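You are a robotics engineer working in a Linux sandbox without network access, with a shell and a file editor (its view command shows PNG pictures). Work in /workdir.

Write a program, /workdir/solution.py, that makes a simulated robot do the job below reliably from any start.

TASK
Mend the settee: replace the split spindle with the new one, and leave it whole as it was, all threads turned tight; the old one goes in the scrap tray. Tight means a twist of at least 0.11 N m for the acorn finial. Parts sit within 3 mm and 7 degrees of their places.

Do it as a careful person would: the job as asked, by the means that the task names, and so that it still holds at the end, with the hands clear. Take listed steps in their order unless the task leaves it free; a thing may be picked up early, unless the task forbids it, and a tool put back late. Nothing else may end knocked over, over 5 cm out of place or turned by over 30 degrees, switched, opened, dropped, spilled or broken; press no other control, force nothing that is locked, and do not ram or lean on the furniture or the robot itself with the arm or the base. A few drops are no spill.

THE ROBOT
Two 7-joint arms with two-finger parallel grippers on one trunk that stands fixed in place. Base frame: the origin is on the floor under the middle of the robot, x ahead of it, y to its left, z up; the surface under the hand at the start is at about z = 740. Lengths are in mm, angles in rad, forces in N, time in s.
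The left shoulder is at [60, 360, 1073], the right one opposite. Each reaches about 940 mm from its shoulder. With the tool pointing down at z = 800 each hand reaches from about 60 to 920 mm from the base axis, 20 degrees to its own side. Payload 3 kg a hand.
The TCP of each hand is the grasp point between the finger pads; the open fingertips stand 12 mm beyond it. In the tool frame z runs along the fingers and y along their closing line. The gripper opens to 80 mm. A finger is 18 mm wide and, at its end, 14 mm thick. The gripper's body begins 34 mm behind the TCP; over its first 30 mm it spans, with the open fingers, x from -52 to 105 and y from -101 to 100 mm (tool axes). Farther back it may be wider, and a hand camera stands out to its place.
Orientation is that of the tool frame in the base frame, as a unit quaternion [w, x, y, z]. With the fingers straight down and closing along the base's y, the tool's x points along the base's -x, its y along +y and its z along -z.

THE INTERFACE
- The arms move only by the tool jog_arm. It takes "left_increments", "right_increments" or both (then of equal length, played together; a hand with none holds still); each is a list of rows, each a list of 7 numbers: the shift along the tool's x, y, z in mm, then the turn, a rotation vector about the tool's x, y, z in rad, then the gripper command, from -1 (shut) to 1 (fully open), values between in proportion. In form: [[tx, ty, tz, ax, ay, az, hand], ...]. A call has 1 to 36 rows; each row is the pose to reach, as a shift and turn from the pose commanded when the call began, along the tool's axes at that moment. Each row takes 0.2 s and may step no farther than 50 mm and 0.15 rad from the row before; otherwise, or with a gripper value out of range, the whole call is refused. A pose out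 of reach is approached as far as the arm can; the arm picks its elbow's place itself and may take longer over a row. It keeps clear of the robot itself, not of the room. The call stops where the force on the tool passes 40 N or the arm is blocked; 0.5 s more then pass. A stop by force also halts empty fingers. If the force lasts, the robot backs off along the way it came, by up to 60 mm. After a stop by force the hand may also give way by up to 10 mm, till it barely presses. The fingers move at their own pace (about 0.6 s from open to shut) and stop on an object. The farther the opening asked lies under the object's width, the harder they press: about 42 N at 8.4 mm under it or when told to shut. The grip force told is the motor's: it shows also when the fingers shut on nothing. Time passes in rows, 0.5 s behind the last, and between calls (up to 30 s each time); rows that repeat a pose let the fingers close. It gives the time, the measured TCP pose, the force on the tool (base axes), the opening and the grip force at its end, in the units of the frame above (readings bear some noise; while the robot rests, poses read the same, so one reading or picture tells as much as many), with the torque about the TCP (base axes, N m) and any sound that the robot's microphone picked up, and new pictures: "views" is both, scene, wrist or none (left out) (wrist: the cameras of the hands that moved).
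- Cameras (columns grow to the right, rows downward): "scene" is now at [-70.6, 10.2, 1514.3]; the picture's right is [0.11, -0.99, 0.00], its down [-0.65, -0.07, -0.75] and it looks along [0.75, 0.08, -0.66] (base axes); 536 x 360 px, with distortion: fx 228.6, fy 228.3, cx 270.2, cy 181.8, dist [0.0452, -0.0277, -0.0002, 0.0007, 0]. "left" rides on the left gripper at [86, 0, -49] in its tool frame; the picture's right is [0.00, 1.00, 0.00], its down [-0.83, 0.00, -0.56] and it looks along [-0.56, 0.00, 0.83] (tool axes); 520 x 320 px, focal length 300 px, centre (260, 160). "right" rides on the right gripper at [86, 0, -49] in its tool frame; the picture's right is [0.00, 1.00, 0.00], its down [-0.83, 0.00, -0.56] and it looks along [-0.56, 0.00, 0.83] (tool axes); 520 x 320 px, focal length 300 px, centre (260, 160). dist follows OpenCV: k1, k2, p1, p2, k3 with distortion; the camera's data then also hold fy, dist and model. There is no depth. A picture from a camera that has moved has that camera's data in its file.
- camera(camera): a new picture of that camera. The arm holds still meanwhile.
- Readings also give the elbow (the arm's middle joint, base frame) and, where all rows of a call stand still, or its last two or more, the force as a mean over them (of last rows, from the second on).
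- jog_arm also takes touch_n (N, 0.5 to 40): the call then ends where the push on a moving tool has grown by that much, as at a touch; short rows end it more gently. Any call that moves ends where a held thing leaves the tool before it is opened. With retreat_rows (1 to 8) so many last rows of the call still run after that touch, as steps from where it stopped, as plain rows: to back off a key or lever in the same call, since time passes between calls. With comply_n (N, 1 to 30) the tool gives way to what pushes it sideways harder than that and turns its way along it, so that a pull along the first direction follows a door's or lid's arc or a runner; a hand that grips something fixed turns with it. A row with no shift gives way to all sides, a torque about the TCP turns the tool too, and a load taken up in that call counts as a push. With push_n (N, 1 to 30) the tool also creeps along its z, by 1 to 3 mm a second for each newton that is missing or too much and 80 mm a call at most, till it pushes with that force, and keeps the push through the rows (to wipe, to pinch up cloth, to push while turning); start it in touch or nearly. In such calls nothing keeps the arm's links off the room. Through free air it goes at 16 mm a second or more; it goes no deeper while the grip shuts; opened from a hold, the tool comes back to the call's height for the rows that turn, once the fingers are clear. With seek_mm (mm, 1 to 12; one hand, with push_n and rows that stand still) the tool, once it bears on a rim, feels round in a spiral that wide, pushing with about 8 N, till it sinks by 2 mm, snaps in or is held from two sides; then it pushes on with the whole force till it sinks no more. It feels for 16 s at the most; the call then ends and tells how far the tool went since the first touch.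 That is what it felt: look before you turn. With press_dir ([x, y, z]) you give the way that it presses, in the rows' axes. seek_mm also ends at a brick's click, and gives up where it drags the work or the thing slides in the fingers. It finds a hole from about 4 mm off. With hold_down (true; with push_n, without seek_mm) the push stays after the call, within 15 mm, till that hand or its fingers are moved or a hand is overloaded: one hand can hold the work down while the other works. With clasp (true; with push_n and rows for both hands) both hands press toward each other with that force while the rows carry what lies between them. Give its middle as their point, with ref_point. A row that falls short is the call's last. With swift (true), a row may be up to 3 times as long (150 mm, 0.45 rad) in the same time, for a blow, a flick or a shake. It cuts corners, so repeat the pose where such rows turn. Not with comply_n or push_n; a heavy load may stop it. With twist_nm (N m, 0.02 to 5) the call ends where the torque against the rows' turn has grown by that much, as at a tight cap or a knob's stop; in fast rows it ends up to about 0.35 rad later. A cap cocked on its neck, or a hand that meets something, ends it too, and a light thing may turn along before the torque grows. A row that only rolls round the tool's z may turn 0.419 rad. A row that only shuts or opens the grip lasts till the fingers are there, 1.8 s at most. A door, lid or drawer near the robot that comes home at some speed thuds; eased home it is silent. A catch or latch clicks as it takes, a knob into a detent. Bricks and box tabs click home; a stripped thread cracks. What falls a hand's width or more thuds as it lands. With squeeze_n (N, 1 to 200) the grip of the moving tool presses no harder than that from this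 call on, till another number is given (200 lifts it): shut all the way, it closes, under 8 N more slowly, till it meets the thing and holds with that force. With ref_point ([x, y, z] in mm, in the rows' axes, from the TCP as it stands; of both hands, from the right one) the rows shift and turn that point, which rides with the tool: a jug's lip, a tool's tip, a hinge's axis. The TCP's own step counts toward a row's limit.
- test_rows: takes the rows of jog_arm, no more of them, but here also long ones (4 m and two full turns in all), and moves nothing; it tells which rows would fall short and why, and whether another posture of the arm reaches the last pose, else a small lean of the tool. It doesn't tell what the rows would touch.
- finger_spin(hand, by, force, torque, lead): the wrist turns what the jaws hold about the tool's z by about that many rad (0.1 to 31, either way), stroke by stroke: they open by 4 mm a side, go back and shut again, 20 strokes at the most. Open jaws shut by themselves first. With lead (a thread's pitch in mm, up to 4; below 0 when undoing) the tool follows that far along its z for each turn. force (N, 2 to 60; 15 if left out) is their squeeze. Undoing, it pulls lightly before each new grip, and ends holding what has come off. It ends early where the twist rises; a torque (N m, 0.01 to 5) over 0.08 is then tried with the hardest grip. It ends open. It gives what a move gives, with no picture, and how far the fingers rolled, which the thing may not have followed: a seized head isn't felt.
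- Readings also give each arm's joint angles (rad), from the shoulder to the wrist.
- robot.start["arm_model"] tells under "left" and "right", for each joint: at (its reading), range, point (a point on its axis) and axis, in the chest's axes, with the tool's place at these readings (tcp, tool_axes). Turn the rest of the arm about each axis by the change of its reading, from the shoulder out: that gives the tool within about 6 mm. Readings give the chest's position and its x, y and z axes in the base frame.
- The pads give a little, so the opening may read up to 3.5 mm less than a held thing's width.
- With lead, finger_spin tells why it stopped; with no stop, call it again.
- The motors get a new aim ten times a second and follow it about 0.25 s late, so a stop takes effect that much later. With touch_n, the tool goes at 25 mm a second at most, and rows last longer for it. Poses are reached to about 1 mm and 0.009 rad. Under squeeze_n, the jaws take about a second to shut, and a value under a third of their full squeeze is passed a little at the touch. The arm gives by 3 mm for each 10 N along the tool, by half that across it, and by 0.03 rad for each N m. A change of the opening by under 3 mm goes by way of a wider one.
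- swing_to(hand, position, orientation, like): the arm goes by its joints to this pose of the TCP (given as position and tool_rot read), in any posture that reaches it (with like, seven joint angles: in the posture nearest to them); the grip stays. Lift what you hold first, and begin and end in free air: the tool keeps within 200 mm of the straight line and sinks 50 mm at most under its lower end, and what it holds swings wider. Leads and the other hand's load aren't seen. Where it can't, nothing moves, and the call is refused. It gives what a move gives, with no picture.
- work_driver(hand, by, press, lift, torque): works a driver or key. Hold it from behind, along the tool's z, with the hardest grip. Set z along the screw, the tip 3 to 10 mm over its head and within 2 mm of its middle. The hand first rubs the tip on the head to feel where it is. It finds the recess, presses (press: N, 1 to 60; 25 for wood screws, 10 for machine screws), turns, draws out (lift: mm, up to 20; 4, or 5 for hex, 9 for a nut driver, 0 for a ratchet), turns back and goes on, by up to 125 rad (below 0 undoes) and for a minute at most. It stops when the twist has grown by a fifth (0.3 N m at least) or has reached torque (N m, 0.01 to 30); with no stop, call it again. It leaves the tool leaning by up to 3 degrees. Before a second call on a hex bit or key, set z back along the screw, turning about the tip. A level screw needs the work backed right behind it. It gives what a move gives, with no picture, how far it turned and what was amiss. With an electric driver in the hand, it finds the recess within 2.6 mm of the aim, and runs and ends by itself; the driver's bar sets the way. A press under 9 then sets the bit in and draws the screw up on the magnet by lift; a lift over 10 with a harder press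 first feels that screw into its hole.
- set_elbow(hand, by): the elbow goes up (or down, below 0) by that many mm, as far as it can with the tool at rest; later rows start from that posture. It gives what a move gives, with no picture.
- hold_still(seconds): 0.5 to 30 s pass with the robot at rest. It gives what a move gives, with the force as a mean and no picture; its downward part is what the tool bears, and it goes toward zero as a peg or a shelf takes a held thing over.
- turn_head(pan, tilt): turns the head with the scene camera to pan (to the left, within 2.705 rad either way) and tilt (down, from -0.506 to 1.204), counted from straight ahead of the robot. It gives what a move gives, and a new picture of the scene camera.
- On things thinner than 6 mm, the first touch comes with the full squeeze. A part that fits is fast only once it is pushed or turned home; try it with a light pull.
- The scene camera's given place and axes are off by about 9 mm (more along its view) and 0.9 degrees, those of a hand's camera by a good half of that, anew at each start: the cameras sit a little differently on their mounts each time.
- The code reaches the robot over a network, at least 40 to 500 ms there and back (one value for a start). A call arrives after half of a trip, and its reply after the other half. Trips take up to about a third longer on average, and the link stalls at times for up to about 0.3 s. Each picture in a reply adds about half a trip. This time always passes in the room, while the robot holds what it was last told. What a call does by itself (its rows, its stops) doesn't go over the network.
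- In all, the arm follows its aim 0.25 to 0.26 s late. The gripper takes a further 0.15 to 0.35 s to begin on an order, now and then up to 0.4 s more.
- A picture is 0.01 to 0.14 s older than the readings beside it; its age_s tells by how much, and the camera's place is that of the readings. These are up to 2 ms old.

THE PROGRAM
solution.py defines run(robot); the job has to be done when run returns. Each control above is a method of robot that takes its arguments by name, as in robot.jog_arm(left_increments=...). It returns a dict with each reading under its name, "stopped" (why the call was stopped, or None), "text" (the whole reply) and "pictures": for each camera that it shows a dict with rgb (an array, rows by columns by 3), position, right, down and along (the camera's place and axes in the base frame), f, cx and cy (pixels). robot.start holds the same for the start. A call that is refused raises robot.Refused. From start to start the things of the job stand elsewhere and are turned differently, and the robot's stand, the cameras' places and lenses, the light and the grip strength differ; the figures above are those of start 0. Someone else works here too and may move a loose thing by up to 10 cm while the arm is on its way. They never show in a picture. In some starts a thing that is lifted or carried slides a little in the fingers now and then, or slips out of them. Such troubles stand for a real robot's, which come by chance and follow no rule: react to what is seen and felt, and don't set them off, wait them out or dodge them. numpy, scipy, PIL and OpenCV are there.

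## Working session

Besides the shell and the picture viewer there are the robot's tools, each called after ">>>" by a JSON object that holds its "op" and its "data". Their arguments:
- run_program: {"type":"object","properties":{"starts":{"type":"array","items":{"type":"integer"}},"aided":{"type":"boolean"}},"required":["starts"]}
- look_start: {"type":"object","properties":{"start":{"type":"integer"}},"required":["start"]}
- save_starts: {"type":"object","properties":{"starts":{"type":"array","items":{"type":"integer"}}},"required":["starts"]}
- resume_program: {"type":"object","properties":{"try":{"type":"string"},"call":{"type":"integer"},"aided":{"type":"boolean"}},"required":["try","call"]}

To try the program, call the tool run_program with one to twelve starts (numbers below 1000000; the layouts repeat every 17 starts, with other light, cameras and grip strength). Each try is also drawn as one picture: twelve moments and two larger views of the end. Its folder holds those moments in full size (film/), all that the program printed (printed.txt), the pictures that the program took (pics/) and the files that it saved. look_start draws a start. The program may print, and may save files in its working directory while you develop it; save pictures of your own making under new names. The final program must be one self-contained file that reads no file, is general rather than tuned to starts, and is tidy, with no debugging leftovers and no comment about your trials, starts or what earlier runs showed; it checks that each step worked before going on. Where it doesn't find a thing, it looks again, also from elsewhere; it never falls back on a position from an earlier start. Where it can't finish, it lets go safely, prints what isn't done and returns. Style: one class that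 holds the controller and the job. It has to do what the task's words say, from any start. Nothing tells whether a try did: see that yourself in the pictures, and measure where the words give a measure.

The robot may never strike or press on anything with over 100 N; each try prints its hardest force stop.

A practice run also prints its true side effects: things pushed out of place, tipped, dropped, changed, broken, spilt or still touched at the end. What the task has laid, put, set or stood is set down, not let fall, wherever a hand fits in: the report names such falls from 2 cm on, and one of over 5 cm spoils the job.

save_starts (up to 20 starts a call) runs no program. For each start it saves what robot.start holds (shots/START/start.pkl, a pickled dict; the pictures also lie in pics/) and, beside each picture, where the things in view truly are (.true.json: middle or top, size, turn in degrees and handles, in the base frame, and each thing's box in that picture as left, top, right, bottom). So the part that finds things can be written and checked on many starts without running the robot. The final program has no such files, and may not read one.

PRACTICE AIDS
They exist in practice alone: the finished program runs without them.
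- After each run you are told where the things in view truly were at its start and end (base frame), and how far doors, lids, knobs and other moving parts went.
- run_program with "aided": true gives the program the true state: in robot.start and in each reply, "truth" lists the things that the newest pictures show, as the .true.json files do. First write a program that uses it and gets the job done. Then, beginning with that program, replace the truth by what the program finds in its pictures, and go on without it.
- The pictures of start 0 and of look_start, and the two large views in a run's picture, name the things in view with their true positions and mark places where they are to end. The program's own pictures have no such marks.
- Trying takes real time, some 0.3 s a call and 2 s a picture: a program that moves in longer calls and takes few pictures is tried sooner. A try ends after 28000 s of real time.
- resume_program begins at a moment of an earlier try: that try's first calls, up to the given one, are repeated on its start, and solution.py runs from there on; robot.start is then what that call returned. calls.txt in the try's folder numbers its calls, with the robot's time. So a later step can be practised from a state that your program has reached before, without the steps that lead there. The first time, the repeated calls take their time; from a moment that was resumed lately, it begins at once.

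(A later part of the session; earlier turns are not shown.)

```bash
cd /workdir && md5sum solution.py old/solution_045.py && wc -l solution.py && ls runs | tail -14 && ls runs/045_start124 && cat runs/045_start124/printed.txt && grep -n "open(\|pickle\|truth\|imwrite\|np.save" solution.py
```

```text
6eb3b286d6e48dee45eed405a9ad5f99  solution.py
6eb3b286d6e48dee45eed405a9ad5f99  old/solution_045.py
1933 solution.py
044_start1074
044_start1075
045_start117
045_start118
045_start119
045_start120
045_start121
045_start122
045_start123
045_start124
045_start125
045_start126
045_start127
045_start128
calls.txt
film
film.png
pics
printed.txt
solution.py
Trying to fit the new spindle: stopped in row 10 (left hand): the held thing left the tool; the commanded pose is now the measured one
The settee is mended.
```

View /workdir/runs/045_start124/film.png

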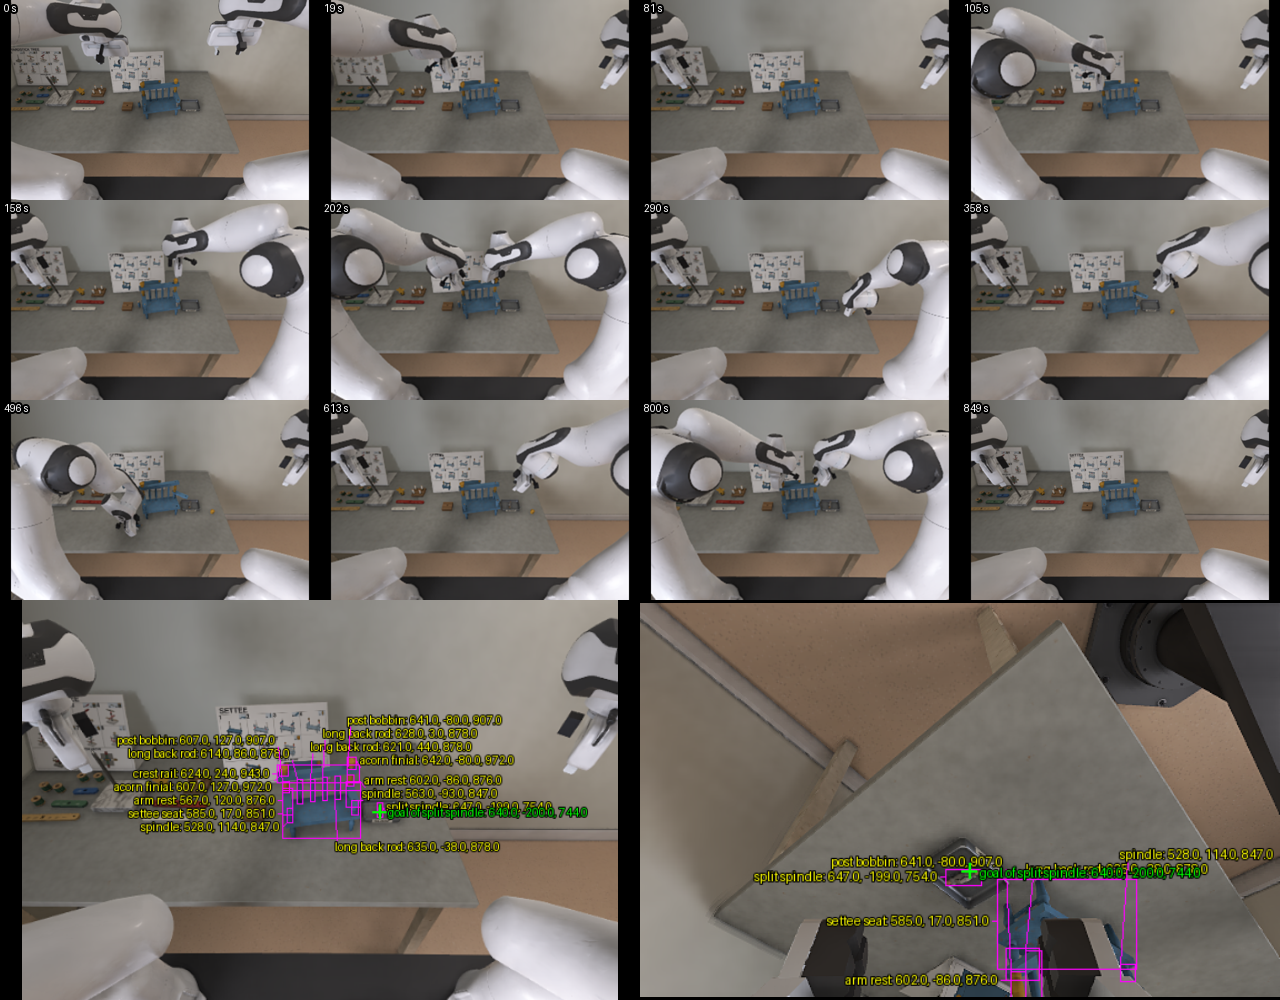

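```bash
cd /workdir && wc -l runs/045_start124/calls.txt && grep -n -i "left the tool\|thud" runs/045_start124/calls.txt | head; head -5 runs/045_start124/calls.txt; ls runs/045_start124/pics | wc -l; ls runs/045_start124/film
```

```text
412 runs/045_start124/calls.txt
1 2.8 s swing_to
2 5.7 s swing_to
3 6.0 s camera
4 6.5 s camera
5 7.0 s camera
152
00_0s.png
01_19s.png
02_81s.png
03_105s.png
04_158s.png
05_202s.png
06_290s.png
07_358s.png
08_496s.png
09_613s.png
10_800s.png
11_849s.png
```

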